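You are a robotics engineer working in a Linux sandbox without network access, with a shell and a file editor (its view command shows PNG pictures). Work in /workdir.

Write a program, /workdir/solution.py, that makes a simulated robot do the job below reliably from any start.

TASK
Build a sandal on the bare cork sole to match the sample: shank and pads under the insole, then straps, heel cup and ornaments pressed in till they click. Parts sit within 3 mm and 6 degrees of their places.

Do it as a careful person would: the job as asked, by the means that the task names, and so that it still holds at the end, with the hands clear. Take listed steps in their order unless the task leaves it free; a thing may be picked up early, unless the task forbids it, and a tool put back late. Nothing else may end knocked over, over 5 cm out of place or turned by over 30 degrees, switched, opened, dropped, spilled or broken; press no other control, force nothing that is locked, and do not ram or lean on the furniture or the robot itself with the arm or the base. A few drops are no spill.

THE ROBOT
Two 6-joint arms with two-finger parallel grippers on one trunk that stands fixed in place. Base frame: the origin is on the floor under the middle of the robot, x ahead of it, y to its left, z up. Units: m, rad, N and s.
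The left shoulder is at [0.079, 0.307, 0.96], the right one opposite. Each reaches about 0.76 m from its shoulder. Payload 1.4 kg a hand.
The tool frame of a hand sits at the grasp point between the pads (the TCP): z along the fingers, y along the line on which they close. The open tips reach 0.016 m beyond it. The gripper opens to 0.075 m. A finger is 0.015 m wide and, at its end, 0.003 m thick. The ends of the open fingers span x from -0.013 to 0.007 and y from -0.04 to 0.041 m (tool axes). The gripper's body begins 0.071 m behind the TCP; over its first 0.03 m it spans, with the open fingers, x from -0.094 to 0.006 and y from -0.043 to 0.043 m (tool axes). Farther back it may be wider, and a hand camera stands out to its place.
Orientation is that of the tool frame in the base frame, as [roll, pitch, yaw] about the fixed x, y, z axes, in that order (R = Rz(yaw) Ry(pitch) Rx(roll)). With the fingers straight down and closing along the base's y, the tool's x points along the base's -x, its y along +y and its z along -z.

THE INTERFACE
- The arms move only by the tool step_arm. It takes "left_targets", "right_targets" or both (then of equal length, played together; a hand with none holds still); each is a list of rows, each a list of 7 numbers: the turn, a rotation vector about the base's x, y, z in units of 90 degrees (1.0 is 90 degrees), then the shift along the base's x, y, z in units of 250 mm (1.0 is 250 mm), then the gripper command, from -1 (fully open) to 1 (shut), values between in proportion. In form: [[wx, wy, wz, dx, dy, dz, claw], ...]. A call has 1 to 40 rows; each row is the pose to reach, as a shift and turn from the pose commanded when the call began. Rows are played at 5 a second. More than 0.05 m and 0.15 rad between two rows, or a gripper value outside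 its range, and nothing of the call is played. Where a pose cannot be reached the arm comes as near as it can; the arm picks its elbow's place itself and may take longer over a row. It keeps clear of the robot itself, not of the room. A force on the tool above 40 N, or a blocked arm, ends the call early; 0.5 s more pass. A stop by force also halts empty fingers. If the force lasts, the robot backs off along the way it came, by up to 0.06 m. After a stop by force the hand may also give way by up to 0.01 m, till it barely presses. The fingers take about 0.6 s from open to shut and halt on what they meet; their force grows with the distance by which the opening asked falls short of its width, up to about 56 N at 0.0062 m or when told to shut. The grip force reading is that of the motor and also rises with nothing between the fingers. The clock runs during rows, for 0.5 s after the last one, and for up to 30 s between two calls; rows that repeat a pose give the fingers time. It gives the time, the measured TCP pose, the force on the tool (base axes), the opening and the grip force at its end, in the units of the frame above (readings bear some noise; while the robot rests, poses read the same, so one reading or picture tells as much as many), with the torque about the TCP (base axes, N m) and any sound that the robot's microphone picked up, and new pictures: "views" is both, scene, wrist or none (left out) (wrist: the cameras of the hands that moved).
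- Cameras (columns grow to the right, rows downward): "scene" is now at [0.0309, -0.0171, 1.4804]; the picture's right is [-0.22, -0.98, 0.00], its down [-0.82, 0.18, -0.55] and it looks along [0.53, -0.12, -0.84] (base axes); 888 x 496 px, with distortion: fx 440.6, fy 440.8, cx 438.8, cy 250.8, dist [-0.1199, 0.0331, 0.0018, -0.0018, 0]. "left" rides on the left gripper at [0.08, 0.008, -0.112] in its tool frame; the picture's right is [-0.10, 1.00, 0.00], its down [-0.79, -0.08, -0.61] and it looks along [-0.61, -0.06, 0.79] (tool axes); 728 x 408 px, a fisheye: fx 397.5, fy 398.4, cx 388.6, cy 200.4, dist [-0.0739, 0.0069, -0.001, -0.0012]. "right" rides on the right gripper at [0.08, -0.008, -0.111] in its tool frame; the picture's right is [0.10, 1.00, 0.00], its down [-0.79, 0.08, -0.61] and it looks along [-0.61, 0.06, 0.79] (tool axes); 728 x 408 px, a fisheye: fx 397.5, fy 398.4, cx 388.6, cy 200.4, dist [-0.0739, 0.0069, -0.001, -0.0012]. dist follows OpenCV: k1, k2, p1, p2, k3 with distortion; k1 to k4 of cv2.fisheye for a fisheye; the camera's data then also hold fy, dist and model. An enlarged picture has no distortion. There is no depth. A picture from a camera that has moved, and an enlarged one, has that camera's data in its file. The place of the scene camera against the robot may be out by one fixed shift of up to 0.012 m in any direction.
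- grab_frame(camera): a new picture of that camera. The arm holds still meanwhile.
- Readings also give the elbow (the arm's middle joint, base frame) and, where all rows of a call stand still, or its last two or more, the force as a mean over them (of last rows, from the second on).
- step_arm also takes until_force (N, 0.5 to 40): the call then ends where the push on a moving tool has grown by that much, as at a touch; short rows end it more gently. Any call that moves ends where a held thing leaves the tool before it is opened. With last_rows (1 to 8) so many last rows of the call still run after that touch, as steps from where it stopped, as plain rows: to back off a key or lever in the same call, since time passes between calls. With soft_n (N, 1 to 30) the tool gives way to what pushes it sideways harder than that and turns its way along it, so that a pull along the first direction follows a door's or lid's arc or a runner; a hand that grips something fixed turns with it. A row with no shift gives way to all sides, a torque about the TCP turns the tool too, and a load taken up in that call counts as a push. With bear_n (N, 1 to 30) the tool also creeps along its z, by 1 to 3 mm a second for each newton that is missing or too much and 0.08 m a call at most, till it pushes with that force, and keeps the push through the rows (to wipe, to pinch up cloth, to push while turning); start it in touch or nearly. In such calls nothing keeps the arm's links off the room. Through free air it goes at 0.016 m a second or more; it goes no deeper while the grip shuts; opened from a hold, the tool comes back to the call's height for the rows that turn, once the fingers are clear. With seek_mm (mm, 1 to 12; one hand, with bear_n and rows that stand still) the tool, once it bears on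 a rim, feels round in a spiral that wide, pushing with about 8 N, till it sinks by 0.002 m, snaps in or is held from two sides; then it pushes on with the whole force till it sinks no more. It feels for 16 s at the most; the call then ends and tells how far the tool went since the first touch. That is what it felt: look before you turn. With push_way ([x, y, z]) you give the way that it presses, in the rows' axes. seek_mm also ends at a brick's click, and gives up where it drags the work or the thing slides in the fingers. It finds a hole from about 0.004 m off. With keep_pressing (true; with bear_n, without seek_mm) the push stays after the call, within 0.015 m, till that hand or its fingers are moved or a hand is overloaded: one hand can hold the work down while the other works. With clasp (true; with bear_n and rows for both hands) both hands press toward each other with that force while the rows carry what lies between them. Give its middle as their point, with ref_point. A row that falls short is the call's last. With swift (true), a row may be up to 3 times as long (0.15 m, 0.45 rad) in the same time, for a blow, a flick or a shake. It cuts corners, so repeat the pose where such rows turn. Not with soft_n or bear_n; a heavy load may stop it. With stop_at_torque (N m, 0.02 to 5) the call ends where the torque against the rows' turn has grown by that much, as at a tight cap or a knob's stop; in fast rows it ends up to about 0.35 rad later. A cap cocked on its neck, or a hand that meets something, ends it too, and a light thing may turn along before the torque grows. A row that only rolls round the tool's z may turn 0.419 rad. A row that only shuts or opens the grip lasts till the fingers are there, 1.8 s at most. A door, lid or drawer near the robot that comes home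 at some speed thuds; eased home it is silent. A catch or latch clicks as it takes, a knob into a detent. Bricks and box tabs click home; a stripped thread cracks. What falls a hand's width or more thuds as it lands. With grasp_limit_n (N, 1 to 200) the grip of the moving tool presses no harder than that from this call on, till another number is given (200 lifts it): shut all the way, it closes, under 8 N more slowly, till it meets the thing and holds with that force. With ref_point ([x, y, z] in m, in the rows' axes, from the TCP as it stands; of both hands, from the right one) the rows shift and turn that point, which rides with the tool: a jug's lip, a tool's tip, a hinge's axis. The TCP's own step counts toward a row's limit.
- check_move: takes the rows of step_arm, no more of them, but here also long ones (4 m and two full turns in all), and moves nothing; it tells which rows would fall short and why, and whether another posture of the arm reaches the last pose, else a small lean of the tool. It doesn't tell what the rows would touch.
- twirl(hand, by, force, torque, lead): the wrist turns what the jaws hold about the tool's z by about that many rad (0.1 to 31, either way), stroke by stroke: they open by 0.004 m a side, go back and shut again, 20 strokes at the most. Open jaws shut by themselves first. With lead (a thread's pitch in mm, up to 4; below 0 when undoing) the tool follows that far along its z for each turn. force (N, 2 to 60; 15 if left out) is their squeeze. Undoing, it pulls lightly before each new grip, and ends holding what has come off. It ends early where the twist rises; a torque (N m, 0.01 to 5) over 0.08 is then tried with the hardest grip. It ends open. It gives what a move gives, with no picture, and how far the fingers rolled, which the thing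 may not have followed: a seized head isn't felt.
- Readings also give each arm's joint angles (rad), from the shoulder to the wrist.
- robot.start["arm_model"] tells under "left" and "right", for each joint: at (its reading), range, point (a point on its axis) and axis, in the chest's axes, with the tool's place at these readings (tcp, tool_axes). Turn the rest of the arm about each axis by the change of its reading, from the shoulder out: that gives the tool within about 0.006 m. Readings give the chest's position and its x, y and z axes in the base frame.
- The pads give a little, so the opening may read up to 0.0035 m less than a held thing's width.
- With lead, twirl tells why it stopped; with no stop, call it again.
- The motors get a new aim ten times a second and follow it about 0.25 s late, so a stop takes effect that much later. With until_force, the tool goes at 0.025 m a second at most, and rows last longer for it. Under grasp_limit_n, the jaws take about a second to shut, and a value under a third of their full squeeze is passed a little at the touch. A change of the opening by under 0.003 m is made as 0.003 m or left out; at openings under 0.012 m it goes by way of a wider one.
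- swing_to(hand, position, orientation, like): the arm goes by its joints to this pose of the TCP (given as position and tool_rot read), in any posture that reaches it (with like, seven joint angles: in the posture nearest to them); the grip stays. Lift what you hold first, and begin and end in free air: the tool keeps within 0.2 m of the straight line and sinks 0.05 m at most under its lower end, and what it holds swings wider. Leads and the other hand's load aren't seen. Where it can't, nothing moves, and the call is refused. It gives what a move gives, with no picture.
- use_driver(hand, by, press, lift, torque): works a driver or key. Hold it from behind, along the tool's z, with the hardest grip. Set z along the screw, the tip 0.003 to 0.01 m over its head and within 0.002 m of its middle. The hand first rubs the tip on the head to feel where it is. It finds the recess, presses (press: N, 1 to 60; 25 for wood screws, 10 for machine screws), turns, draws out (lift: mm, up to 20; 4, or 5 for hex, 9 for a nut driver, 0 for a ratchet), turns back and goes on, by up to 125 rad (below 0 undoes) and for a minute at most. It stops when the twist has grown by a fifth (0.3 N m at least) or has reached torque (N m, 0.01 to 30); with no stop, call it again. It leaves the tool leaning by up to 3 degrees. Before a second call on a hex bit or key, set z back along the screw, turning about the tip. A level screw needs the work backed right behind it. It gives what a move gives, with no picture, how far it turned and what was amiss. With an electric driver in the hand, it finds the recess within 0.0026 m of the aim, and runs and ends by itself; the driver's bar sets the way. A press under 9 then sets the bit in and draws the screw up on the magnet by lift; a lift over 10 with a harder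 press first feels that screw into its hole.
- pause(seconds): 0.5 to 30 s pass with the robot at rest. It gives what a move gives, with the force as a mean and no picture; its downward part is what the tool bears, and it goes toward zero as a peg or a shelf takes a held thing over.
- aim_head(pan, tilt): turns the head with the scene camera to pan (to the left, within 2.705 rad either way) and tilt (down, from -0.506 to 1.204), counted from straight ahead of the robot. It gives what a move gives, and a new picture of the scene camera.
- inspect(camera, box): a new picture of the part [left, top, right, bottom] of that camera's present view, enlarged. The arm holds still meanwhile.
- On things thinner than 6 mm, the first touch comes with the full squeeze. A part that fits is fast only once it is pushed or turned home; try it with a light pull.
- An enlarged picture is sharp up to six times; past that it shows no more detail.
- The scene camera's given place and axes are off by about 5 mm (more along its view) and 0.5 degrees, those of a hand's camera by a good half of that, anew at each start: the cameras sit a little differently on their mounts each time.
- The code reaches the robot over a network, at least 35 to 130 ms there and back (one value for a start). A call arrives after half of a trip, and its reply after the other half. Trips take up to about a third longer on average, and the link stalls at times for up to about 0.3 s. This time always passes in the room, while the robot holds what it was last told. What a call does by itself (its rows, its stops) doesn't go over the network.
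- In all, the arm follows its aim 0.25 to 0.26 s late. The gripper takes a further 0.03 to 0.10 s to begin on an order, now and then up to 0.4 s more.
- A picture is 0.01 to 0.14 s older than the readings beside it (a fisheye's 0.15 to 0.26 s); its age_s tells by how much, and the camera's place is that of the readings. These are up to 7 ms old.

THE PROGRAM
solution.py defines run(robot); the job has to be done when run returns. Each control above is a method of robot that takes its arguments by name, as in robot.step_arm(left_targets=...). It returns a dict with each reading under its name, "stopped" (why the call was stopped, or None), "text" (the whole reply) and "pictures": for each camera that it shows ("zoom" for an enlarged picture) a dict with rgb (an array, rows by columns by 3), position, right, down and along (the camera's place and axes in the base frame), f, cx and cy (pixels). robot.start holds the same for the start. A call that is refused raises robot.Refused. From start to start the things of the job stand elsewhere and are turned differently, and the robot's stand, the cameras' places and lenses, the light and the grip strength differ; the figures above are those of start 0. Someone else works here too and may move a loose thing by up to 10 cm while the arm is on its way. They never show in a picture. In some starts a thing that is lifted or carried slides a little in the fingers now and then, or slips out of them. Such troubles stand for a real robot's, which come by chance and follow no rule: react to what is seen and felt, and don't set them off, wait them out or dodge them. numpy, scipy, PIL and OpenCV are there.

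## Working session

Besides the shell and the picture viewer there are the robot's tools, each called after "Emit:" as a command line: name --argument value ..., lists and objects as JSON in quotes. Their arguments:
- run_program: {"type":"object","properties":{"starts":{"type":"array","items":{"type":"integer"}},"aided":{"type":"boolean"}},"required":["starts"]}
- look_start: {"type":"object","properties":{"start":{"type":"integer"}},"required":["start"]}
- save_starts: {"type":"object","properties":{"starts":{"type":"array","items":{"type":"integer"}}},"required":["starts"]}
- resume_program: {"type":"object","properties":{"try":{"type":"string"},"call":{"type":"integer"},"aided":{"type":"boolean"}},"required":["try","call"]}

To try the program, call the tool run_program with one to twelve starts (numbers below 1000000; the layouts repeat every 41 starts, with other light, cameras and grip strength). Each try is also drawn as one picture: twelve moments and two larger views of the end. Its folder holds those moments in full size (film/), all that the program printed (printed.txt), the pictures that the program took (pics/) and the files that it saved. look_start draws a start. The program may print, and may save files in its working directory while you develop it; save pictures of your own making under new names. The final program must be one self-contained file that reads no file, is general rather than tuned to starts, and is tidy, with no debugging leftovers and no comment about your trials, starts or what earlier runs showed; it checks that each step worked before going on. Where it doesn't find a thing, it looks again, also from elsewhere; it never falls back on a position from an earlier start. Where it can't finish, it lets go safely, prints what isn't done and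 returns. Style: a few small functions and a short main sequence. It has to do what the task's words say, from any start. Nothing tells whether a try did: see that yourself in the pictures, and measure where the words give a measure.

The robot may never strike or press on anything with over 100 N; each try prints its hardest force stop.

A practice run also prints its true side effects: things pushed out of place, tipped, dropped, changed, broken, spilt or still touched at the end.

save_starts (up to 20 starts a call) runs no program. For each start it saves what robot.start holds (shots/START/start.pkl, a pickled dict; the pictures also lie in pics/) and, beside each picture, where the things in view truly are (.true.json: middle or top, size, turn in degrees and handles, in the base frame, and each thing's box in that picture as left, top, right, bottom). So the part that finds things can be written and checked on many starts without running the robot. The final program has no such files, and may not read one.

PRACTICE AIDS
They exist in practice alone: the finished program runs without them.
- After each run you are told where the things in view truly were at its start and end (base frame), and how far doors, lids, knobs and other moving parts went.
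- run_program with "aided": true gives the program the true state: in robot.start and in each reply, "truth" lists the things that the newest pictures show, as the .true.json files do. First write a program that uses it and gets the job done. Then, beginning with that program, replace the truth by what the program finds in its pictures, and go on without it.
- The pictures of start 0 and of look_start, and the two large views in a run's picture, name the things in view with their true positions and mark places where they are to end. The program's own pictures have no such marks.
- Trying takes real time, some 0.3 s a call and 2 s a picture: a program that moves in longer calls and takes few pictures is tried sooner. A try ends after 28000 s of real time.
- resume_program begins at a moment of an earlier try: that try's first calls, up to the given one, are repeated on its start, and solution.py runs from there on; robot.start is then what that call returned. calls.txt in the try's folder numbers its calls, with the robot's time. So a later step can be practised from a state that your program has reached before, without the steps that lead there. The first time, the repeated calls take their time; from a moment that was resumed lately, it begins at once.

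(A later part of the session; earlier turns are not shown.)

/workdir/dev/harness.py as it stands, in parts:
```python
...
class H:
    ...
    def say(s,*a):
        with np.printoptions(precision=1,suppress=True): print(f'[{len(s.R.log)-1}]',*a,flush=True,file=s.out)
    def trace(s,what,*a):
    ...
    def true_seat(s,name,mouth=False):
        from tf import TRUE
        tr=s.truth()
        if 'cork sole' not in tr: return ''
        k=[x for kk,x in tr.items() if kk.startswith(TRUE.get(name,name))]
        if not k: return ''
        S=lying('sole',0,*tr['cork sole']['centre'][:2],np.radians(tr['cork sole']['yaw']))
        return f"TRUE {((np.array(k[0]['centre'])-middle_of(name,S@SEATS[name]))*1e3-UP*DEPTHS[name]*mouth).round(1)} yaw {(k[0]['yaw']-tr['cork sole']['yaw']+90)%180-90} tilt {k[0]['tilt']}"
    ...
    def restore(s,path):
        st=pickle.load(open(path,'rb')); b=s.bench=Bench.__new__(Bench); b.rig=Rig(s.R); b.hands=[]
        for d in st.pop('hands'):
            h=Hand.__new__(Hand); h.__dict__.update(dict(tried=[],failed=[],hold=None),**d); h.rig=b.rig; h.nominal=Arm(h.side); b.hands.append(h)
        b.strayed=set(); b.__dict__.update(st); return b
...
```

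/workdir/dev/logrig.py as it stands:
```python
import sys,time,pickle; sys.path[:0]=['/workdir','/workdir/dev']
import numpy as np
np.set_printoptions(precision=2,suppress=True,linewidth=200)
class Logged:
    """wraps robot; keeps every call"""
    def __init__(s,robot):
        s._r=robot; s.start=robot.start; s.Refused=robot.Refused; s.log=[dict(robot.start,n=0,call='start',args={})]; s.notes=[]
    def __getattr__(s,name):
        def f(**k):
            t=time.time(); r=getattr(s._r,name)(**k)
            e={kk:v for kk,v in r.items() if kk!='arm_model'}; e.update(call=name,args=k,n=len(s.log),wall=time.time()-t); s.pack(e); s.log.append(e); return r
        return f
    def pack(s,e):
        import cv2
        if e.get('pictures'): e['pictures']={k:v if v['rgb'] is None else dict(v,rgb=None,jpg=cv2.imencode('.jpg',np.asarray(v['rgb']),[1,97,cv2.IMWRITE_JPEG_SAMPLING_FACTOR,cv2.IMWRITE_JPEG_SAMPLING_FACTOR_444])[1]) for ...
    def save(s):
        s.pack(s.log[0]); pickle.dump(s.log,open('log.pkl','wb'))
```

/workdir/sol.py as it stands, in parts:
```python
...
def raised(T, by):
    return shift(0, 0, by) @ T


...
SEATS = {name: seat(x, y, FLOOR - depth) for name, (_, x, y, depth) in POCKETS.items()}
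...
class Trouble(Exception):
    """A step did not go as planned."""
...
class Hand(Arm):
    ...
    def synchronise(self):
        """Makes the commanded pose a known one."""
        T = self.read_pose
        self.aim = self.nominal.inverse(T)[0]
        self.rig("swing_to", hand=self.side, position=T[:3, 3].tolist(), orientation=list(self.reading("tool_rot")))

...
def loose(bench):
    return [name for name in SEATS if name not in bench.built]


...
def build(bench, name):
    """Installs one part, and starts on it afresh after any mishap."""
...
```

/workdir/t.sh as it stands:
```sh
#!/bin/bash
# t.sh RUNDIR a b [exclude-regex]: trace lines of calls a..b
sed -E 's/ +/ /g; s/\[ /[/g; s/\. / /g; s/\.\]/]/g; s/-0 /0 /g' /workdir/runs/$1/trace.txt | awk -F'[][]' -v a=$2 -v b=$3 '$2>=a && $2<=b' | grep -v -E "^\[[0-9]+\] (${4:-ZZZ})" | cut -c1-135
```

```bash
cd /workdir; grep -v "^\[.*\] \(sole\|at grasp\)" runs/082_start125/trace.txt | cut -c1-170 | head -90
```

```text
[4] heel cup r q 0.07 n 445 [-11.3 -13.8  -1.1  -3.1  -1.7  -1.6]
[4] TROUBLE the heel cup is not where it was
[6] small stud r q 0.97 n 361 [ 3.7 -2.8 -0.7  0.  -0.  -0.1]
[6] scan [ 63.7 -37.7  74. ] {'heel cup': array([ 592., -466.,  762.])}
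[8] heel cup r q 0.95 n 439 [-0.4  2.8 -0.9 -1.5  0.   0.2]
[10] heel cup r q 0.92 n 443 [-0.6  0.4  0.9  0.6 -0.1 -0.2]
[12] gripped heel cup 67.0 68.13250205314193 28.6
[14] hold heel cup r q 0.94 n 680 [ 0.3 -0.3  1.1 -0.1 -0.6 -0.3]
[17] hold heel cup r q 0.95 n 679 [ 0.1  0.  -0.2 -0.2 -0.1 -0. ]
[18] put down [ 2.1 -0.   0.2  3.8 -0.8 -1.3]
[25] heel cup l q 0.98 n 318 [ 5.9 -3.9 -1.8 -0.3  0.2  0. ]
[27] heel cup l q 0.96 n 332 [-1.2 -0.4  1.7 -0.1 -0.2  0. ]
[29] gripped heel cup 59.6 60.9630927622607 29.5
[31] hold heel cup l q 0.93 n 486 [-0.   0.5  0.4 -0.3 -0.1 -0.2]
[33] hold heel cup l q 0.87 n 473 [-3.8 -4.5 -4.  -0.9  2.2  4.1]
[33] aim [ 3.3  1.5 -7.6  0.8 -2.2 -4.2] miss 8.9 tilt 2.0 TRUE [-1.3 -1.2  7.4] yaw 5.0 tilt 2
[35] hold heel cup l q 0.87 n 470 [-0.  -0.  -0.   0.  -0.1  0.1]
[35] aim [-2.   1.7 -3.1  0.2  0.6 -0.1] miss 1.5 tilt 0.3 TRUE [ 0.7 -1.2  3.4] yaw 0.0 tilt 1
[37] hold heel cup l q 0.86 n 472 [ 0.  -0.  -0.   0.   0.  -0.1]
[37] aim [-1.3  1.  -3.1 -0.   0.4  0.2] miss 0.6 tilt 0.3 TRUE [-0.3 -1.2  3.4] yaw 0.0 tilt 0
[38] landed [-0.3  0.3 -2.2  0.3  0.2 -0.1]
[40] down [-0.3 -0.  -4.6  0.3  0.1 -0.2] TRUE [-1.3 -0.2 -4.6] yaw 0.0 tilt 0
[42] pressed 12 [-0.2  0.5 -0.4  0.5  0.3 -0.1] [0.9, 0.6, 11.3] 0 TRUE [-1.3 -0.2  0.9] yaw 0.0 tilt 0
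[43] pressed 19 [-0.8  1.1 -2.   0.5  0.4 -0.1] [0.9, -0.9, 17.7] 0 TRUE [-1.3 -0.2  0.9] yaw 0.0 tilt 0
[44] pressed 24 [-1.8  1.9 -4.   0.7  0.5 -0.1] [-0.1, -1.0, 20.6] 1 TRUE [-1.3 -0.2 -0.1] yaw 0.0 tilt 0
[48] BUILT heel cup TRUE [-1.3 -0.2 -0.1] yaw 0.0 tilt 0
[48] CHECKPOINT heel cup t 761.2 wall 93
[52] evenness 0.97226424609178 0.9683238011438627 6.907033027595593
[52] small stud r q 0.97 n 372 [-0.2  0.9 -3.   0.   0.1 -0.2]
[54] evenness 0.9436548223350253 0.9564452265728114 8.026440605841122
[54] small stud r q 0.94 n 368 [-0.4  1.2  1.  -0.2  0.  -0.3]
[57] felt small stud [ 0.5 -1.4  1.5] [-1.1, 0.9, 3.2]
[63] gripped small stud 12.6 14.00000013051193 29.3
[65] hold small stud r q 0.98 n 527 [-1.3  0.6  0.6  2.5  2.8 -0.1]
[67] hold small stud r q 0.84 n 514 [ 0.  -0.1 -0.2 -0.1  0.7 -0. ]
[67] carrier r q 0.89 n 341 [-0.1 -0.1  0.3 -0.1  0.4  0.2]
[67] aim [  4.3   0.4 -12.   -0.2  -0.1  -0.4] miss 8.3 tilt 0.3 TRUE [-4.  -0.9 12.8] yaw 42.0 tilt 2
[69] hold small stud r q 0.78 n 511 [ 0.2  0.2 -1.1  0.9  4.3 -0.2]
[69] carrier r q 0.89 n 338 [-0.2 -0.1  0.3 -0.   0.5  0.2]
[69] aim [ 0.8 -0.4 -2.5  0.   0.3 -0.3] miss 1.6 tilt 0.4 TRUE [-0.   0.1  2.8] yaw 42.0 tilt 3
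[71] hold small stud r q 0.84 n 516 [ 0.2 -0.1  0.1 -0.   0.8  0. ]
[71] carrier r q 0.89 n 334 [-0.2 -0.1  0.3  0.   0.4  0.2]
[71] aim [-1.1 -0.6 -3.   0.1  0.6 -0.1] miss 0.2 tilt 0.3 TRUE [2.  0.1 3.8] yaw 42.0 tilt 3
[72] landed [-0.2 -0.6 -4.3 -0.4  0.1  0.1]
[74] carrier r q 0.88 n 329 [-0.2  0.   0.3  0.1  0.5  0.3]
[74] down [-0.6 -0.3 -4.4 -0.4  0.1  0. ] TRUE [-0.   0.1 -4.2] yaw 42.0 tilt 2
[78] carrier r q 0.89 n 379 [-0.1 -0.1  0.  -0.2  0.3  0.1]
[78] home 0.845213849287169
[78] part small stud r q 0.85 n 362 [ 0.4 -0.2  0.6 -0.4  0.7  0.3]
[78] unseated 0.8476858340695658 TRUE [-0.   0.1  1.4] yaw 42.0 tilt 0
[80] carrier r q 0.89 n 381 [-0.1 -0.1  0.1 -0.1  0.3  0.1]
[81] over [-1.2 -0.1  4.3 -1.7  6.3 -2.1] [-0.3  0.  -1. ]
[83] pressed 12 [ 0.1  0.9 -0.7  0.1 -0.1 -0. ] [-0.4, -0.7, 9.4] 0 TRUE [1.  0.1 1.4] yaw 42.0 tilt 1
[84] pressed 19 [-1.   0.3 -3.4  0.   0.2  0. ] [-1.6, 0.5, 16.3] 1 TRUE [-0.   0.1 -0.6] yaw 42.0 tilt 0
[86] BUILT small stud TRUE [-0.   0.1  0.4] yaw 42.0 tilt 0
[86] CHECKPOINT small stud t 840.9 wall 160
[88] buckle r q 0.79 n 350 [ 2.9 -4.5 -3.9  0.2  0.6 -0.2]
[88] stand r q 0.96 n 338 [ 0.5 -3.1 -1.3 -0.2  0.2 -0.4]
[88] sign r q 0.78 n 402 [-5.7 -4.7  3.2 -0.2  0.6  0.6]
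[90] buckle r q 0.83 n 371 [-2.4  0.6  2.6  0.   0.7  0.3]
[93] felt buckle [ 2.3 -0.5  0.8] [-2.3, -0.1, 2.3]
[98] gripped buckle 27.0 28.13954755588368 29.3
[100] hold buckle r q 0.89 n 604 [ 0.3 -0.2  0.3 -3.4  1.5  1.8]
[102] hold buckle r q 0.82 n 609 [ 0.6 -0.  -0.7 -0.3  0.1 -0. ]
[102] carrier r q 0.97 n 271 [-0.  -0.   0.4 -0.1 -0.2 -0.1]
[102] aim [ -1.4   2.1 -14.    0.    0.4  -0.1] miss 4.6 tilt 0.7 TRUE [ 1.4 -2.9 15.2] yaw 0.0 tilt 2
[104] hold buckle r q 0.77 n 607 [ 0.4  0.  -0.3 -0.1  0.3  0. ]
[104] carrier r q 0.93 n 282 [-0.1 -0.   0.4 -0.1 -0.  -0.1]
[104] aim [-1.2  1.8 -2.7  0.   0.3  0. ] miss 2.3 tilt 0.5 TRUE [ 1.4 -1.9  3.2] yaw 0.0 tilt 1
[106] hold buckle r q 0.80 n 605 [ 0.8  0.  -0.8 -0.1 -0.  -0.1]
[106] carrier r q 0.95 n 277 [-0.2 -0.1  0.4 -0.1 -0.  -0.2]
[106] aim [-1.9 -1.  -3.  -0.8  0.4  0. ] miss 1.2 tilt 0.5 TRUE [2.4 1.1 4.2] yaw 0.0 tilt 1
[108] hold buckle r q 0.80 n 608 [ 0.7  0.  -0.5 -0.   0.3 -0.1]
[108] carrier r q 0.93 n 279 [-0.2 -0.1  0.4 -0.1 -0.  -0.2]
[108] aim [-1.2 -0.8 -2.9 -0.7  0.2 -0.1] miss 0.5 tilt 0.5 TRUE [1.4 0.1 4.2] yaw 0.0 tilt 1
[109] landed [-0.3 -0.2 -1.5  0.4  0.4 -0. ]
[111] carrier r q 0.92 n 285 [-0.3 -0.1  0.6 -0.1  0.3 -0.2]
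[111] down [-0.2 -0.1 -1.8  0.3  0.4  0.1] TRUE [-0.6 -0.9 -0.8] yaw 0.0 tilt 2
[115] carrier r q 0.91 n 311 [-0.1 -0.   0.4 -0.  -0.2 -0.1]
[115] home 0.755353666450357
[115] part buckle r q 0.76 n 382 [ 0.4 -0.1  0.4  0.   1.4 -0.3]
[115] unseated 1.1090936960170814 TRUE [-0.6 -0.9  2.1] yaw 0.0 tilt 0
[117] carrier r q 0.87 n 330 [-0.   0.   0.6 -0.  -0.1 -0.1]
[118] over [-2.   1.2  5.3 -2.3  8.   4.3] [-0.4  0.  -0.9]
[120] pressed 12 [-1.4  0.2 -0.   0.1  0.2  0.1] [0.7, -0.8, 11.5] 0 TRUE [0.4 0.1 2.1] yaw 0.0 tilt 0
[121] pressed 19 [-3.  -0.7 -1.6 -0.2  0.8  0.1] [-1.0, -0.7, 16.8] 0 TRUE [0.4 0.1 2.1] yaw 0.0 tilt 1
[122] pressed 24 [-5.4 -2.5 -5.  -0.5  1.3  0. ] [0.8, 0.5, 21.0] 1 TRUE [-0.6  0.1  1.1] yaw 0.0 tilt 0
[124] BUILT buckle TRUE [0.4 0.1 1.1] yaw 0.0 tilt 0
[124] CHECKPOINT buckle t 924.8 wall 244
[126] evenness 0.9872359154929577 0.7768426421831167 6.210061419514195
```

```bash
cd /workdir; ./t.sh 081_start125 362 385 | cut -c1-170 | head -30; cat src/50_arm.py
```

```text
[364] heel cup l q 0.97 n 319 [6.7 -3.6 -2 -0.1 0.1 -0.1]
[366] heel cup l q 0.98 n 336 [-1.5 -0.7 1.6 -0.2 -0.1 0 ]
[367] at grasp [0.3 -1.7 -0.4 -3.4 1.6 1.3]
[368] gripped heel cup 58.8 60.9630927622607 29.0
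[370] hold heel cup l q 0.95 n 475 [0 -0.5 0.6 -0.3 0 0.1]
[372] TROUBLE it slipped out of the fingers
[381] sole r q 0.82 n 144 [-0.1 2.4 0.6 0.5 -0.6 0.1]
[381] sample r q 0.76 n 58 [-0.6 1.7 -0.8 0.1 0 -0.2]
[381] scan [48.4 9.8 74 ] {}


# ---------------------------------------------------------------- the arms

UPPER_ARM, FOREARM, FOREARM_BEND, WRIST = 0.264, np.hypot(0.245, 0.06), np.arctan2(0.06, 0.245), 0.074
WRIST_TO_TCP = np.array([0.044, 0, 0.1663])
JOINT_LIMITS = np.array([[-1.7, -1.536, 0.035, -1.536, -1.536, -2.059], [1.7, 2.059, 3.054, 1.536, 1.536, 2.059]])
LAGS = np.outer([-1, 1], [5, 15, 10, 8, 8, 6]) * 1e-3
STIFFNESS = np.array([80, 80, 80, 10, 10, 10.0])
TUCKED = np.array([0, -0.55, 2.0, 1.45, 0, 0])
MIDWAY = np.array([0, 0.53, 1.55, 1.05, 0, 0])
OPEN = 75
CLICKS = {"snap": 1, "pop": -1}


class Trouble(Exception):
    """A step did not go as planned."""


class Missing(Trouble):
    """A thing was looked for everywhere in vain."""


MISHAPS = (Trouble, ValueError, IndexError, cv2.error)


class Arm:
    """Joints: base yaw, shoulder, elbow, wrist pitch, wrist yaw and roll."""

    def __init__(self, side):
        self.side, self.outward = side, 1 if side == "left" else -1
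        self.base = np.array([0.06, 0.3 * self.outward, 0.96])

    def chain(self, joints):
        """The tool's pose, and a point on each joint's axis, and those axes."""
        yaw, shoulder, elbow, pitch, swing, roll = np.moveaxis(joints, -1, 0)
        heading, slope = turn(2, yaw), shoulder + elbow - np.pi / 2
        rises = np.stack([0 * yaw, np.pi / 2 - shoulder, FOREARM_BEND - slope, -slope - pitch], -1)[..., None]
        links = (np.cos(rises) * heading[..., None, :, 0] + np.sin(rises) * UP) * [[0.02], [UPPER_ARM], [FOREARM], [WRIST]]
        points = self.base + np.concatenate([0 * links[..., :1, :], links, 0 * links[..., :1, :]], -2).cumsum(-2)
        pitched = heading @ turn(1, slope + pitch)
        R = pitched @ turn(2, swing) @ turn(0, roll) @ turn(1, np.pi / 2)
        axes = np.stack([heading[..., 2], *[heading[..., 1]] * 3, pitched[..., 2], R[..., 2]], -2)
        return pose(R, points[..., 5, :] + R @ WRIST_TO_TCP), points, axes

    def forward(self, joints):
        return self.chain(joints)[0]

    def jacobian(self, joints, point):
        _, points, axes = self.chain(joints)
        return np.c_[np.cross(axes, point - points), axes].T

    def inverse(self, T):
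        """Joints for a pose of the tool, and by how much they keep from their limits and the elbow from being straight."""
        R = T[..., :3, :3]
        x, y, z = np.moveaxis(T[..., :3, 3] - R @ WRIST_TO_TCP - self.base, -1, 0)
        yaw = np.arctan2(y, x)
        M = turn(2, -yaw) @ R @ turn(1, -np.pi / 2)
        down = np.arctan2(-M[..., 2, 0], M[..., 0, 0])
        r, z = np.hypot(x, y) - 0.02 - WRIST * np.cos(down), z + WRIST * np.sin(down)
        d = np.hypot(r, z)
        shoulder = np.arctan2(r, z) - np.arccos(np.clip((UPPER_ARM ** 2 + d ** 2 - FOREARM ** 2) / (2 * UPPER_ARM * d), -1, 1))
        slope = FOREARM_BEND - np.arctan2(z - UPPER_ARM * np.cos(shoulder), r - UPPER_ARM * np.sin(shoulder))
        joints = np.stack([yaw, shoulder, slope - shoulder + np.pi / 2, down - slope,
                           np.arcsin(np.clip(M[..., 1, 0], -1, 1)), np.arctan2(-M[..., 1, 2], M[..., 1, 1])], -1)
        room = np.minimum(joints - JOINT_LIMITS[0], JOINT_LIMITS[1] - joints).min(-1)
        return joints, np.minimum(room, joints[..., 2] - FOREARM_BEND - 0.27)


class Rig:
    """The robot's controls. Keeps the latest readings, and the sounds of parts that snap in or pop out."""

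    def __init__(self, robot):
        self.robot, self.readings, self.clicks = robot, dict(robot.start), []

    def __call__(self, control, **arguments):
        try:
            reply = getattr(self.robot, control)(**arguments)
        except self.robot.Refused as refusal:
            raise Trouble(f"the robot refused: {refusal}") from refusal
        self.readings.update(reply)
        self.clicks += [CLICKS[sound] for sound in reply.get("heard", "").split(", ") if sound in CLICKS]
        return reply

    def clicked(self, since):
        """Whether the last that was heard, after so many clicks, was a part snapping home."""
        return self.clicks[since:][-1:] == [1]


class Hand(Arm):
    """Moves one arm. Its joints truly stand at their readings plus offsets, which its camera finds."""

    def __init__(self, rig, side):
        super().__init__(side)
        self.rig, self.nominal, self.offsets, self.opening = rig, Arm(side), np.zeros(6), OPEN
        self.aim, self.lags = self.joints, LAGS
        self.held = self.grasp = self.hold = self.origin = None
        self.tried, self.failed = [], []
        self.lens = rig.readings["pictures"][side]
        self.mount = inv(self.read_pose) @ Picture(self.lens).T

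    def adjust(self, offsets):
        """Takes on these offsets; in a middling posture they turn the tool without shifting it."""
        self.offsets = offsets
        self.base = self.nominal.base + (self.nominal.forward(MIDWAY) - self.nominal.forward(MIDWAY + offsets))[:3, 3]

    def reading(self, name):
        return self.rig.readings[f"{self.side}_{name}"]

    @property
    def width(self):
        return self.reading("width") / MM

    @property
    def read_pose(self):
        return pose(Rotation.from_euler("xyz", self.reading("tool_rot")).as_matrix(), self.reading("position"))

    @property
    def joints(self):
        yaw, shoulder, _, elbow, pitch, swing, roll = self.reading("joint angles")
        rough = np.array([-yaw * self.outward, shoulder, elbow, pitch, (swing - np.pi / 2) * self.outward, -roll * self.outward])
        T, weights = self.nominal.forward(rough), np.repeat([7, 0.7], 3)
        A = self.nominal.jacobian(rough, T[:3, 3]) * weights[:, None]
        return rough + self.offsets + np.linalg.solve(A.T @ A + np.eye(6), A.T @ (weights * gap(self.read_pose, T)))

    @property
    def tool(self):
        return self.forward(self.joints)

    def synchronise(self):
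        """Makes the commanded pose a known one."""
        T = self.read_pose
        self.aim = self.nominal.inverse(T)[0]
        self.rig("swing_to", hand=self.side, position=T[:3, 3].tolist(), orientation=list(self.reading("tool_rot")))

    def rows_to(self, corners, pace):
        """Joint positions along straight lines from the present aim through these, at most pace metres apart."""
        path = [self.aim + self.offsets]
        for corner in corners:
            tools = self.forward(np.linspace(path[-1], corner, 11))
            steps = inv(tools[:-1]) @ tools[1:]
            size = np.linalg.norm(np.r_[steps[:, :3, 3], 0.32 * rotvec(steps)], axis=1).max()
            path += list(np.linspace(path[-1], corner, int(10 * size / pace) + 2)[1:])
        return path[1:]

    def play(self, path, **options):
        """Commands these joint positions, in rows that are short enough; tells whether that went without a stop."""
        path = [np.clip(joints - self.offsets, *JOINT_LIMITS + [[0.01], [-0.01]]) + self.offsets for joints in path]
        while path := self.rows_to(path, 0.046):
            aims, path = np.array(path[:20]) - self.offsets, path[20:]
            start, claw = self.forward(self.aim), 1 - 2 * self.opening / OPEN
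            steps = [gap(T, start) for T in self.forward(aims)]
            rows = [np.r_[d[3:] / (np.pi / 2), d[:3] / 0.25, claw].tolist() for d in steps]
            reply, self.aim = self.rig("step_arm", **{f"{self.side}_targets": rows}, **options), aims[-1]
            if reply["stopped"] or "out of reach" in reply["text"]:
                self.synchronise()
            if "left the tool" in reply["text"]:
                raise Trouble("it slipped out of the fingers")
            if reply["stopped"]:
                return False
        return True

    def go(self, *corners, pace=0.04, free=True):
        """Moves through these joint positions, aiming past the last for a moment by as much as the joints trail."""
        sense = np.clip((corners[-1] - (corners[-2] if len(corners) > 1 else self.joints)) / 0.001, -1, 1)
        shares = (1 + np.outer([-1, 1], sense)) / 2
        path = self.rows_to([*corners[:-1], corners[-1] + (shares * self.lags).sum(0)], pace)
        if not self.play(path + path[-1:] * 2 + [corners[-1] + self.lags.mean(0)]):
            raise Trouble("the arm was stopped")
        short = (corners[-1] - self.joints) * np.abs(sense) * free
        if np.linalg.norm(self.jacobian(self.joints, self.tool[:3, 3]) @ short * np.repeat([1, 0.25], 3)) > 0.025:
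            self.play(self.rows_to([self.joints - 0.3 * short], pace))
            raise Trouble("the arm is held up")
        learnt = (0.3 + 0.4 * shares) * np.clip(short, -0.012, 0.012) * (self.joints[2] > 0.7)
        self.lags = np.clip(self.lags + learnt, LAGS - 0.014, LAGS + 0.014)

    def reach(self, *tools, free=True):
        """Moves the tool through these poses nearby."""
        self.go(*self.inverse(np.array(tools))[0], pace=0.01 if free else 0.004, free=free)

    def grip(self, opening, **options):
        self.opening = opening
        return self.play([self.aim + self.offsets] * 2, **options)

    def push(self, tool, point, force, rows=2):
        """Aims so far past a pose of the tool that it bears with this force on a point."""
        joints = self.inverse(tool)[0]
        aim = joints + self.lags.mean(0) + np.array(force) @ self.jacobian(joints, point)[:3] / STIFFNESS
        self.play(list(np.linspace(self.aim + self.offsets, aim, rows + 1)[1:]) + [aim] * 2)

    def look(self, points):
        """An enlarged picture that takes in these points, as far as they lie in the clear part of the view."""
        eye = self.tool @ self.mount
        pixels = np.clip(raw_pixels(self.lens, apply(inv(eye), points)), (120, 15), (660, 300))
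        low, high = pixels.min(0) - 14, pixels.max(0) + 14
        side = np.clip((high - low).max(), 130, 400)
        corner = np.clip((low + high - side) / 2, 0, np.array(self.lens["rgb"].shape[1::-1]) - side)
        shot = self.rig("inspect", camera=self.side, box=np.r_[corner, corner + side].astype(int).tolist())["pictures"]["zoom"]
        return Picture(shot, eye)
```

```bash
cd /workdir; cat > dev/res3.py <<'EOF'
import sys
run,k,name=sys.argv[1:4]
open('/workdir/solution.py','w').write(f'''import sys; sys.path[:0]=['/workdir','/workdir/dev']
from harness import *
def run(robot):
    h=H(robot)
    try:
        b=h.restore('/workdir/runs/{run}/state{k}.pkl')
        for x in b.hands: x.opening=round(x.width); x.synchronise()
        name='{name}'; orig=sol.attempt; done=[]
        def first(bench,n,l,t):
            if not done: done.append(1); raise Trouble('staged')
            return orig(bench,n,l,t)
        sol.attempt=first; b.poses[name]=raised(b.poses['sole']@SEATS[name],0.02)
        for name in loose(b): build(b,name); b.built+=(name,); b.poses.pop(name,None); h.trace("built",name)
    except Trouble as t: print('STOP',t)
    finally:
        for n in SEATS: h.say('END',n,h.true_seat(n))
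        h.R.save()
''')
EOF
python3 dev/res3.py 081_start125 339 "heel cup"
```

```text
(no output)
```

Emit:
resume_program --try "081_start125" --call 376 --aided true

```text
start 125: the program ran to its end; ended at 1090 s after 155 calls; force stops 0; side effects: none; picture: runs/083_start125/film.png
truly, at the start (base frame, m): cork sole middle [0.478, -0.024, 0.757], turned 179.0 degrees; shoe shank middle [0.438, 0.174, 0.755], turned -159.0 degrees; heel pad middle [0.45, 0.319, 0.744], turned 146.0 degrees; forefoot pad middle [0.529, 0.254, 0.744], turned 40.0 degrees; leather insole middle [0.325, 0.26, 0.756], turned -180.0 degrees; heel cup middle [0.606, -0.389, 0.763], turned -66.0 degrees; toe strap middle [0.359, -0.134, 0.749], turned -34.0 degrees; wide strap middle [0.354, 0.066, 0.757], turned -39.0 degrees; instep strap middle [0.413, -0.44, 0.753], turned 21.0 degrees; small dome stud middle [0.468, -0.43, 0.747], turned -154.0 degrees; sandal buckle middle [0.52, -0.277, 0.762], turned 153.0 degrees; large dome stud middle [0.315, -0.318, 0.747], turned -25.0 degrees; ornament stand middle [0.486, -0.26, 0.749], turned -117.0 degrees; insole rest middle [0.325, 0.262, 0.747], turned -90.0 degrees; shank block middle [0.438, 0.174, 0.746], turned -69.0 degrees; sample sign middle [0.64, -0.205, 0.765], turned -90.0 degrees
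truly, at the end (base frame, m): cork sole middle [0.477, -0.024, 0.757], turned 178.0 degrees; leather insole middle [0.478, -0.024, 0.773], turned 179.0 degrees; heel cup middle [0.481, 0.076, 0.793], turned 178.0 degrees; toe strap middle [0.473, -0.098, 0.782], turned -1.0 degrees; wide strap middle [0.478, -0.054, 0.791], turned -2.0 degrees; instep strap middle [0.48, -0.002, 0.802], turned 178.0 degrees; small dome stud middle [0.473, -0.098, 0.802], turned -126.0 degrees; sandal buckle middle [0.478, -0.054, 0.818], turned 178.0 degrees; large dome stud middle [0.48, -0.002, 0.842], turned 79.0 degrees; finished sandal middle [0.617, -0.002, 0.795], turned 179.0 degrees; shank block middle [0.438, 0.174, 0.746], turned -69.0 degrees; sample sign middle [0.64, -0.205, 0.765], turned -90.0 degrees; ornament stand middle [0.486, -0.26, 0.749], turned -117.0 degrees; insole rest middle [0.325, 0.262, 0.747], turned -90.0 degrees
heel cup: staged
```

```bash
cd /workdir; grep -v "^\[.*\] \(sole\|at grasp\)" runs/083_start125/trace.txt | cut -c1-170 | head -32; ./t.sh 081_start123 94 215 "sole|sample|sign|at grasp" | cut -c1-150 | head -90
```

```text
[2] TROUBLE staged
[7] sample r q 0.87 n 61 [ 0.5 -0.6 -0.   0.5 -0.2 -0.2]
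[7] scan [48.5  9.8 74. ] {'heel cup': array([489.,  79., 795.])}
[12] heel cup l q 0.90 n 421 [-7.1 -0.5  4.7  0.2  2.7  2.5]
[14] heel cup l q 0.87 n 435 [-0.1 -1.4  1.8  0.5 -0.2 -0.4]
[16] gripped heel cup 61.1 62.05647425505177 26.1
[18] hold heel cup l q 0.86 n 699 [ 0.   1.5  0.3  0.2  0.3 -0.1]
[20] hold heel cup l q 0.83 n 699 [-0.1  0.   0.   0.1  0.1  0.1]
[20] aim [ -2.5  -2.  -13.6  -0.2  -0.3   0.1] miss 4.6 tilt 1.6 TRUE [ 1.7  1.8 13.4] yaw 0.0 tilt 0
[22] hold heel cup l q 0.84 n 699 [ 0.1 -0.1 -0.1 -0.1 -0.1 -0.1]
[22] aim [-2.  -0.3 -4.5  0.4  0.7  0.1] miss 1.0 tilt 0.4 TRUE [0.7 0.8 4.4] yaw 0.0 tilt 1
[24] hold heel cup l q 0.84 n 698 [-0.  -0.  -0.1 -0.   0.   0.1]
[24] aim [-2.7  0.8 -4.3  0.6  0.8 -0.2] miss 1.2 tilt 0.4 TRUE [ 1.7 -0.2  4.4] yaw 1.0 tilt 1
[26] hold heel cup l q 0.74 n 698 [ 0.1 -0.1 -0.1 -0.2 -0.  -0.1]
[26] aim [-1.3  0.5 -3.9  0.9  0.3  0.2] miss 0.4 tilt 0.8 TRUE [-0.3 -0.2  4.4] yaw 0.0 tilt 1
[27] landed [-0.5  0.4 -3.4 -0.7  0.4 -0.1]
[29] down [-0.7  0.4 -5.3 -1.   0.3  0.1] TRUE [-1.3  0.8 -4.6] yaw 0.0 tilt 1
[31] pressed 12 [-2.2  1.3 -1.3 -0.2  0.5  0.1] [0.0, -1.0, 11.1] 0 TRUE [-0.5  0.8  0.9] yaw -1.0 tilt 0
[32] pressed 19 [-3.5  2.1 -3.3  0.1  1.   0. ] [-1.4, 0.0, 16.6] 0 TRUE [-0.5  0.8  0.9] yaw -1.0 tilt 0
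[33] pressed 24 [-4.1  2.  -5.3  0.2  1.  -0. ] [-1.7, 1.2, 20.6] 1 TRUE [-0.5  0.8 -0.1] yaw -1.0 tilt 0
[37] BUILT heel cup TRUE [-0.5  0.8 -0.1] yaw -1.0 tilt 0
[37] CHECKPOINT heel cup t 830.0 wall 83
[41] evenness 0.9763895720609935 0.968833481745325 7.35059659965172
[41] small stud r q 0.98 n 368 [ 2.8 -2.7 -2.8  0.   0.1 -0.4]
[43] evenness 0.9546391752577319 0.9567710630789591 8.213793810602603
[43] small stud r q 0.95 n 365 [-0.1  0.7  0.4 -0.2 -0.   0.1]
[46] felt small stud [ 1.2 -0.3  1.5] [-2.2, 0.0, 2.7]
[50] gripped small stud 12.6 14.00000013051193 29.8
[52] hold small stud r q 0.95 n 452 [-0.8  0.1  0.9 -0.5  1.8 -0.2]
[54] hold small stud r q 0.89 n 434 [ 0.3  0.1 -0.6 -0.3  1.1  0. ]
[54] carrier r q 0.97 n 368 [-0.   0.   0.1  0.2  0.4  0.2]
[54] aim [  0.5   0.6 -10.4  -1.1   0.5   0.2] miss 4.3 tilt 1.0 TRUE [-1.3  0.1 10.8] yaw 55.0 tilt 2
[96] gripped shank 12.9 13.999999999985999 26.5
[98] hold shank r q 0.94 n 551 [1.2 0.3 0.3 0.8 0.5 0 ]
[101] hold shank r q 0.95 n 551 [0 -1 0.8 0 -0.2 0.2]
[101] aim [2.6 0 -11.4 0.6 -0.7 0.1] miss 6.5 tilt 1.0 TRUE [-1.6 -2.2 12.9] yaw 0.0 tilt 1
[103] hold shank r q 0.95 n 556 [0.2 -1.5 0.8 -0.2 -0.3 0 ]
[103] aim [-1.2 1.9 -2.9 0.1 0.4 0.1] miss 2.2 tilt 0.4 TRUE [1.4 -4.2 3.9] yaw 0.0 tilt 1
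[105] hold shank r q 0.95 n 554 [0.1 -1.5 0.8 -0.1 -0.2 0 ]
[105] aim [-0.9 0.4 -2.1 -0.3 0.3 0 ] miss 0.6 tilt 0.5 TRUE [1.4 -2.2 2.9] yaw 0.0 tilt 1
[107] down [-0.4 -0.7 -0.5 0.2 0.1 0 ] TRUE [0.4 -2.2 -0.1] yaw 0.0 tilt 1
[111] home 0.943063063063063
[111] part shank r q 0.99 n 452 [0.3 -2.5 2.6 -3.6 -0.2 0.3]
[111] unseated 4.281988365228331 TRUE [0.4 -2.2 2.9] yaw 0.0 tilt 4
[118] stroke 1.0 0 [-0.6 3.8 0 ] [-0.8 2.2 0 ] [0.3, 0.0, 6.3]
[119] stroke 1.5 0 [-0.6 3.8 0 ] [-0.9 2.8 0 ] [0.0, -0.9, 6.8]
[120] stroke 2.0 0 [-0.6 3.8 0 ] [-1.1 3.2 -0.1] [-2.5, -1.7, 5.6]
[121] stroke 2.5 0 [-0.6 3.8 0 ] [-1 3.9 0.1] [1.4, -1.6, 5.9]
[122] stroke 3.0 0 [-0.6 3.8 0 ] [-4.3 7.7 -2.3] [1.3, -1.2, 5.1]
[127] part shank r q 1.00 n 416 [-0.1 -0.7 0.1 -0.4 0.1 0.1]
[127] unseated 0.6166720820000947 TRUE [0.4 -0.2 -0.1] yaw 0.0 tilt 0
[127] BUILT shank TRUE [0.4 -0.2 -0.1] yaw 0.0 tilt 0
[127] CHECKPOINT shank t 271.4 wall 262
[132] heel pad l q 0.97 n 487 [0.5 -3.4 -3 0.4 0.4 -0.1]
[134] heel pad l q 0.92 n 500 [-2.4 -2 2.4 0.1 0.6 -0.6]
[137] felt heel pad [0.5 -1.7 -1.6] [-2.2, 0.7, 1.1]
[142] gripped heel pad 33.7 35.700000097981246 16.5
[144] hold heel pad l q 0.90 n 745 [1.4 0 1.9 0.1 -0.5 -0.5]
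[146] hold heel pad l q 0.93 n 751 [1 -0.6 -0.6 -0.5 -0.4 0 ]
[146] aim [0.6 -6.9 -14.2 0.1 0 -0.2] miss 10.1 tilt 1.0 TRUE [0.4 5.5 13.4] yaw -43.0 tilt 0
[148] hold heel pad l q 0.94 n 756 [0.4 -0.4 -0.2 -0.8 -0.3 0 ]
[148] aim [-1.6 -0.5 -1.8 0 0.1 0.1] miss 1.5 tilt 0.3 TRUE [2.4 -0.5 1.4] yaw -44.0 tilt 1
[150] hold heel pad l q 0.97 n 486 [-0.1 0.1 0.1 -0.2 -0.8 0 ]
[150] aim [0.8 0.3 0.9 -0.1 0.1 0 ] miss 0.7 tilt 0.2 TRUE [0.4 -1.5 -1.6] yaw -44.0 tilt 0
[152] down [-0.7 -0.3 -1.1 0.1 -0.1 0 ] TRUE [0.4 -1.5 -1.6] yaw -44.0 tilt 0
[156] home 0.06615120274914091
[156] part heel pad l q 0.94 n 282 [0.1 -0.8 5.4 -15.7 -14.3 -3.3]
[156] unseated 10.30883161305888 TRUE [0.4 -0.5 4.4] yaw -43.0 tilt 18
[161] stroke 1.0 2 [-3.2 3.4 0 ] [0 2 -0.9] [3.8, -2.8, 6.1]
[162] stroke 1.5 2 [-3.2 3.4 0 ] [-0.3 2.3 -1 ] [4.6, -2.7, 5.6]
[163] stroke 2.0 2 [-3.2 3.4 0 ] [-1.4 3 -1.3] [3.4, -2.3, 6.9]
[164] stroke 2.5 2 [-3.2 3.4 0 ] [-1.8 3.4 -1.6] [1.6, -2.0, 5.8]
[165] stroke 3.0 2 [-3.2 3.4 0 ] [-1.6 4.3 -2.1] [2.9, -2.9, 7.2]
[166] stroke 3.5 2 [-3.2 3.4 0 ] [-2.1 4.6 -2.2] [3.7, -2.3, 6.9]
[167] stroke 4.0 2 [-3.2 3.4 0 ] [-2.4 4.9 -2.4] [2.9, -1.6, 7.0]
[168] stroke 4.5 2 [-3.2 3.4 0 ] [-2.5 5.2 -2.5] [2.5, -2.8, 7.5]
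[170] stroke 5.0 2 [-3.2 3.4 0 ] [2.9 2.6 4.5] [0.2, 0.1, -0.3]
[172] stroke 5.5 2 [-3.2 3.4 0 ] [2.5 2.9 4.2] [0.2, -0.1, -0.6]
[176] home 0.7726872246696036
[176] part heel pad l q 0.77 n 217 [-0.4 0 -0.3 0.1 -0.4 -0.1]
[176] unseated 0.5971669607554289 TRUE [-0.6 0.5 -0.6] yaw -45.0 tilt 0
[176] BUILT heel pad TRUE [-0.6 0.5 -0.6] yaw -45.0 tilt 0
[176] CHECKPOINT heel pad t 360.4 wall 332
[178] forefoot pad l q 0.95 n 477 [-0.3 -2.1 -3.6 0.3 0.4 -1 ]
[180] forefoot pad l q 0.91 n 492 [0.9 -0.4 0.7 -0.3 -0.5 -0.2]
[182] forefoot pad l q 0.91 n 500 [-0.1 0.3 -0.1 0.1 0 0.1]
[185] felt forefoot pad [1 0 -0.8] [-2.4, -0.5, 1.8]
[192] gripped forefoot pad 28.2 29.999999999969997 15.7
[194] hold forefoot pad l q 0.91 n 723 [0.6 -0.5 0.5 -0.5 -0.8 0.6]
[196] hold forefoot pad l q 0.92 n 723 [-0.1 0 0 0 0.1 0 ]
[197] put down [-0.3 -1.7 -0.3 -6 -1 -0.8]
[205] forefoot pad r q 0.96 n 477 [2.9 4.1 2.1 0.3 -0.4 -0.3]
[207] forefoot pad r q 0.92 n 500 [-0.6 0.7 0.1 -0.1 -0.4 0 ]
[210] felt forefoot pad [1.5 0.5 -0.7] [1.5, 0.9, 0.5]
[215] gripped forefoot pad 28.2 29.999999999969994 16.0
```

```bash
cd /workdir; ./t.sh 081_start123 230 420 "sole l|sole r|sample|sign" | grep -v "BUILT.*pad\|stroke" | cut -c1-150 | head -90; grep -n "insole" runs/081_start123/trace.txt | grep -v TRUE | cut -c1-140 | head -60
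```

```text
[231] insole r q 1.00 n 472 [5.6 5 4.2 0.3 -0.1 -0.8]
[233] insole r q 0.98 n 463 [1.2 -0.5 -0.6 0.2 -0.1 -0.2]
[236] felt insole [-0.7 2.5 -0.4] [0.6, 0.4, -0.3]
[239] at grasp [-0.7 1.2 2.6 3.1 -0.6 -0.5]
[240] at grasp [0.5 -0.3 1.4 -0.8 1 -0.7]
[241] at grasp [-0.4 -1.3 -0.1 -5.4 5.3 -0.7]
[242] gripped insole 0.0 65.34210419329686 0.0
[242] TROUBLE the fingers missed the insole
[248] scan [45.1 15.7 74 ] {'insole': array([499., 144., 747])}
[250] insole r q 0.93 n 461 [-2.5 6.7 10.7 1.3 11 1 ]
[255] insole l q 0.95 n 489 [-5.8 -7.8 0.4 -0.6 0.4 -0.6]
[257] insole l q 0.90 n 483 [0.1 0.7 -2.5 0.3 0.6 -0.1]
[258] at grasp [2.9 -0.5 2 -0.9 -12.4 -0.8]
[259] at grasp [-1.6 -1 -0.2 3.5 7.4 -0.9]
[260] gripped insole 0.0 63.87964517630313 0.1
[260] TROUBLE the fingers missed the insole
[267] wide strap l q 0.00 n 16 [-1.4 -0.9 0 0 0 -0.2]
[267] scan [49.2 14.2 74 ] {'insole': array([504., 144., 743])}
[270] insole l q 0.98 n 482 [-3.2 -5.1 2.6 -1 0.5 -0.2]
[274] insole r q 0.86 n 476 [5.9 6.2 1.5 1.3 -0.4 0.5]
[279] insole l q 0.98 n 474 [-6.8 -6.9 -1.2 -1.3 0.6 -0.7]
[281] insole l q 0.96 n 477 [0.9 -0.1 -2.8 0.6 0.5 0.1]
[284] felt insole [0.7 -0.3 -2.6] [2.4, -0.5, 1.0]
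[287] at grasp [0.4 0.6 -1.6 0 3.8 2.8]
[288] at grasp [-1.3 -0.3 -0.5 2 2.4 -2 ]
[290] TROUBLE it slipped out of the fingers
[299] scan [50.3 13.7 74 ] {'insole': array([500., 141., 741])}
[303] insole r q 0.87 n 464 [5.8 2 3.8 0.3 0 0.3]
[308] insole l q 0.92 n 478 [-5.7 -0.8 -2.9 0.2 -0.2 -0.3]
[308] wide strap l q 0.88 n 273 [-6.8 0.5 -2.7 -0.2 0.5 1.3]
[310] insole l q 0.88 n 480 [1 -0.1 -1.3 0 0 0.1]
[312] insole l q 0.89 n 458 [0.1 -0.1 0.1 -0.1 0 0 ]
[315] felt insole [0.9 0.6 -0.9] [-0.3, -0.8, 1.3]
[318] at grasp [-0.4 0 -1.9 0.4 1.4 -1.6]
[319] at grasp [0.3 0 -0.1 0.8 -0.1 4.4]
[320] gripped insole 62.7 64.07044274978901 17.0
[322] hold insole l q 0.94 n 571 [-0.3 -1 0.3 0.3 0.3 0.5]
[325] hold insole l q 0.93 n 584 [0 0.4 -0.1 -0.1 0.1 0 ]
[326] put down [-0.3 -1.4 0.4 -1.3 -1.9 -2.4]
[334] insole r q 0.97 n 438 [5.3 1.9 2.8 0.1 0 0.1]
[336] insole r q 0.88 n 445 [0 0.5 -0.2 0.2 -0.1 -0.1]
[339] felt insole [0.7 -0.1 -1 ] [2.1, 1.2, 1.3]
[342] at grasp [0.2 1.2 0.2 3.4 -8.5 2.3]
[343] gripped insole 57.5 62.93417735338113 16.4
[345] hold insole r q 0.31 n 579 [0 1 0.3 2.7 0.2 0.5]
[345] TROUBLE the insole is not held as it should be
[356] scan [52.7 10.3 74 ] {'insole': array([521., 120., 754])}
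[360] insole r q 0.97 n 465 [7.8 4.6 -5 1.1 -8.3 0 ]
[362] insole r q 0.89 n 467 [0.3 0.1 0.2 0.2 -0.4 0 ]
[363] at grasp [-0.5 2.1 0.4 -1.4 2.6 -0.1]
[364] gripped insole 0.0 63.02804034915738 6.3
[364] TROUBLE the fingers missed the insole
[372] scan [53 12.6 74 ] {'insole': array([534., 121., 755])}
[375] insole l q 0.99 n 473 [3.5 1.5 -9.7 2.3 -8 0.4]
[375] wide strap l q 0.97 n 180 [2 -2.7 -4 0 0.1 -0.6]
[377] insole l q 0.94 n 468 [0.2 2.4 2 0 -1 -0.3]
[382] insole r q 0.98 n 476 [3.6 1.1 3.9 -0.6 5.1 0.2]
[382] wide strap r q 0.56 n 42 [4.6 3.7 -0.1 0 0 -0.3]
[387] insole l q 0.97 n 475 [-4.3 -4.3 -6 0.6 -4.7 -0.1]
[387] wide strap l q 0.92 n 138 [-1.4 1.2 -3.2 -0.3 0.4 -1 ]
[389] insole l q 0.97 n 469 [1.2 2.4 0.5 -0.2 0 0.2]
[390] at grasp [0.4 -2.9 1 -0.6 -2.4 -0.5]
[391] at grasp [-0.8 -0.8 0.7 -6.2 -2 -2.7]
[392] gripped insole 62.9 64.07044274978901 17.2
[394] hold insole l q 0.96 n 758 [0.1 -1.2 0.3 -0.2 -3.9 1.8]
[397] hold insole l q 0.98 n 738 [0.6 0.2 -0.7 1.6 -2.9 0.4]
[398] put down [-0.6 1 -2.4 2 -2.7 4.7]
[406] insole r q 1.00 n 460 [2.1 2.1 2.7 0.3 -0.1 -0.1]
[408] insole r q 0.98 n 455 [0.8 -0.4 0 0.1 -0.1 -0.2]
[411] felt insole [2.9 3.2 -0.4] [2.4, 2.1, 2.0]
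[414] at grasp [-1.8 -1.8 -1.6 -7.5 10.6 -0.9]
[415] at grasp [-0.8 -1.8 0.2 -7 12.8 -1.2]
[416] gripped insole 62.9 64.07044274978901 16.7
[418] hold insole r q 0.90 n 734 [1.6 1.3 1.1 0.4 -0.2 -0.1]
[420] hold insole r q 0.90 n 728 [0 0 0 0 -0.2 -0.1]
[420] aim [2.2 1.4 -7.5 -0.1 -0.8 0 ] miss 5.2 tilt 0.8 TRUE [-2 -2 9] yaw 0.0 tilt 1
13:[61] sole [ 4.1 -1.7  0. ] sample [ 6.  -1.3 -0.6] insole [-0.3 -0.7  0. ] heel p [5.4 2.5 0.5] forefo [1.8 0.7 0.5] shank [2. 0. 0.] blo
129:[231] insole r q 1.00 n 472 [ 5.6  5.   4.2  0.3 -0.1 -0.8]
130:[233] insole r q 0.98 n 463 [ 1.2 -0.5 -0.6  0.2 -0.1 -0.2]
131:[236] felt insole [-0.7  2.5 -0.4] [0.6, 0.4, -0.3]
135:[242] gripped insole 0.0 65.34210419329686 0.0
136:[242] TROUBLE the fingers missed the insole
137:[248] scan [45.1 15.7 74. ] {'insole': array([499., 144., 747.])}
138:[250] insole r q 0.93 n 461 [-2.5  6.7 10.7  1.3 11.   1. ]
139:[255] insole l q 0.95 n 489 [-5.8 -7.8  0.4 -0.6  0.4 -0.6]
140:[257] insole l q 0.90 n 483 [ 0.1  0.7 -2.5  0.3  0.6 -0.1]
143:[260] gripped insole 0.0 63.87964517630313 0.1
144:[260] TROUBLE the fingers missed the insole
146:[267] scan [49.2 14.2 74. ] {'insole': array([504., 144., 743.])}
147:[270] insole l q 0.98 n 482 [-3.2 -5.1  2.6 -1.   0.5 -0.2]
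148:[274] insole r q 0.86 n 476 [ 5.9  6.2  1.5  1.3 -0.4  0.5]
149:[279] insole l q 0.98 n 474 [-6.8 -6.9 -1.2 -1.3  0.6 -0.7]
150:[281] insole l q 0.96 n 477 [ 0.9 -0.1 -2.8  0.6  0.5  0.1]
151:[284] felt insole [ 0.7 -0.3 -2.6] [2.4, -0.5, 1.0]
155:[299] scan [50.3 13.7 74. ] {'insole': array([500., 141., 741.])}
156:[303] insole r q 0.87 n 464 [5.8 2.  3.8 0.3 0.  0.3]
157:[308] insole l q 0.92 n 478 [-5.7 -0.8 -2.9  0.2 -0.2 -0.3]
159:[310] insole l q 0.88 n 480 [ 1.  -0.1 -1.3  0.   0.   0.1]
160:[312] insole l q 0.89 n 458 [ 0.1 -0.1  0.1 -0.1  0.  -0. ]
161:[315] felt insole [ 0.9  0.6 -0.9] [-0.3, -0.8, 1.3]
164:[320] gripped insole 62.7 64.07044274978901 17.0
165:[322] hold insole l q 0.94 n 571 [-0.3 -1.   0.3  0.3  0.3  0.5]
166:[325] hold insole l q 0.93 n 584 [ 0.   0.4 -0.1 -0.1  0.1  0. ]
168:[334] insole r q 0.97 n 438 [5.3 1.9 2.8 0.1 0.  0.1]
169:[336] insole r q 0.88 n 445 [ 0.   0.5 -0.2  0.2 -0.1 -0.1]
170:[339] felt insole [ 0.7 -0.1 -1. ] [2.1, 1.2, 1.3]
172:[343] gripped insole 57.5 62.93417735338113 16.4
173:[345] hold insole r q 0.31 n 579 [-0.   1.   0.3  2.7  0.2  0.5]
174:[345] TROUBLE the insole is not held as it should be
175:[356] scan [52.7 10.3 74. ] {'insole': array([521., 120., 754.])}
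176:[360] insole r q 0.97 n 465 [ 7.8  4.6 -5.   1.1 -8.3  0. ]
177:[362] insole r q 0.89 n 467 [ 0.3  0.1  0.2  0.2 -0.4  0. ]
179:[364] gripped insole 0.0 63.02804034915738 6.3
180:[364] TROUBLE the fingers missed the insole
181:[372] scan [53.  12.6 74. ] {'insole': array([534., 121., 755.])}
182:[375] insole l q 0.99 n 473 [ 3.5  1.5 -9.7  2.3 -8.   0.4]
184:[377] insole l q 0.94 n 468 [ 0.2  2.4  2.   0.  -1.  -0.3]
185:[382] insole r q 0.98 n 476 [ 3.6  1.1  3.9 -0.6  5.1  0.2]
187:[387] insole l q 0.97 n 475 [-4.3 -4.3 -6.   0.6 -4.7 -0.1]
189:[389] insole l q 0.97 n 469 [ 1.2  2.4  0.5 -0.2 -0.   0.2]
192:[392] gripped insole 62.9 64.07044274978901 17.2
193:[394] hold insole l q 0.96 n 758 [ 0.1 -1.2  0.3 -0.2 -3.9  1.8]
194:[397] hold insole l q 0.98 n 738 [ 0.6  0.2 -0.7  1.6 -2.9  0.4]
196:[406] insole r q 1.00 n 460 [ 2.1  2.1  2.7  0.3 -0.1 -0.1]
197:[408] insole r q 0.98 n 455 [ 0.8 -0.4  0.   0.1 -0.1 -0.2]
198:[411] felt insole [ 2.9  3.2 -0.4] [2.4, 2.1, 2.0]
201:[416] gripped insole 62.9 64.07044274978901 16.7
202:[418] hold insole r q 0.90 n 734 [ 1.6  1.3  1.1  0.4 -0.2 -0.1]
203:[420] hold insole r q 0.90 n 728 [-0.   0.   0.   0.  -0.2 -0.1]
206:[422] hold insole r q 0.79 n 705 [ 0.  -0.1  0.1  0.  -0.2  0. ]
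209:[424] hold insole r q 0.83 n 707 [-0.2 -0.5 -0.   0.2 -0.2  0.1]
212:[426] hold insole r q 0.85 n 714 [ 0.1  0.2  0.  -0.  -0.1 -0. ]
215:[428] hold insole r q 0.87 n 704 [-0.1 -0.2  0.   0.1 -0.1  0. ]
221:[434] part insole r q 0.86 n 458 [-0.3  0.6  0.1  0.1 -0.1  0.2]
224:[434] CHECKPOINT insole t 967.4 wall 738
```

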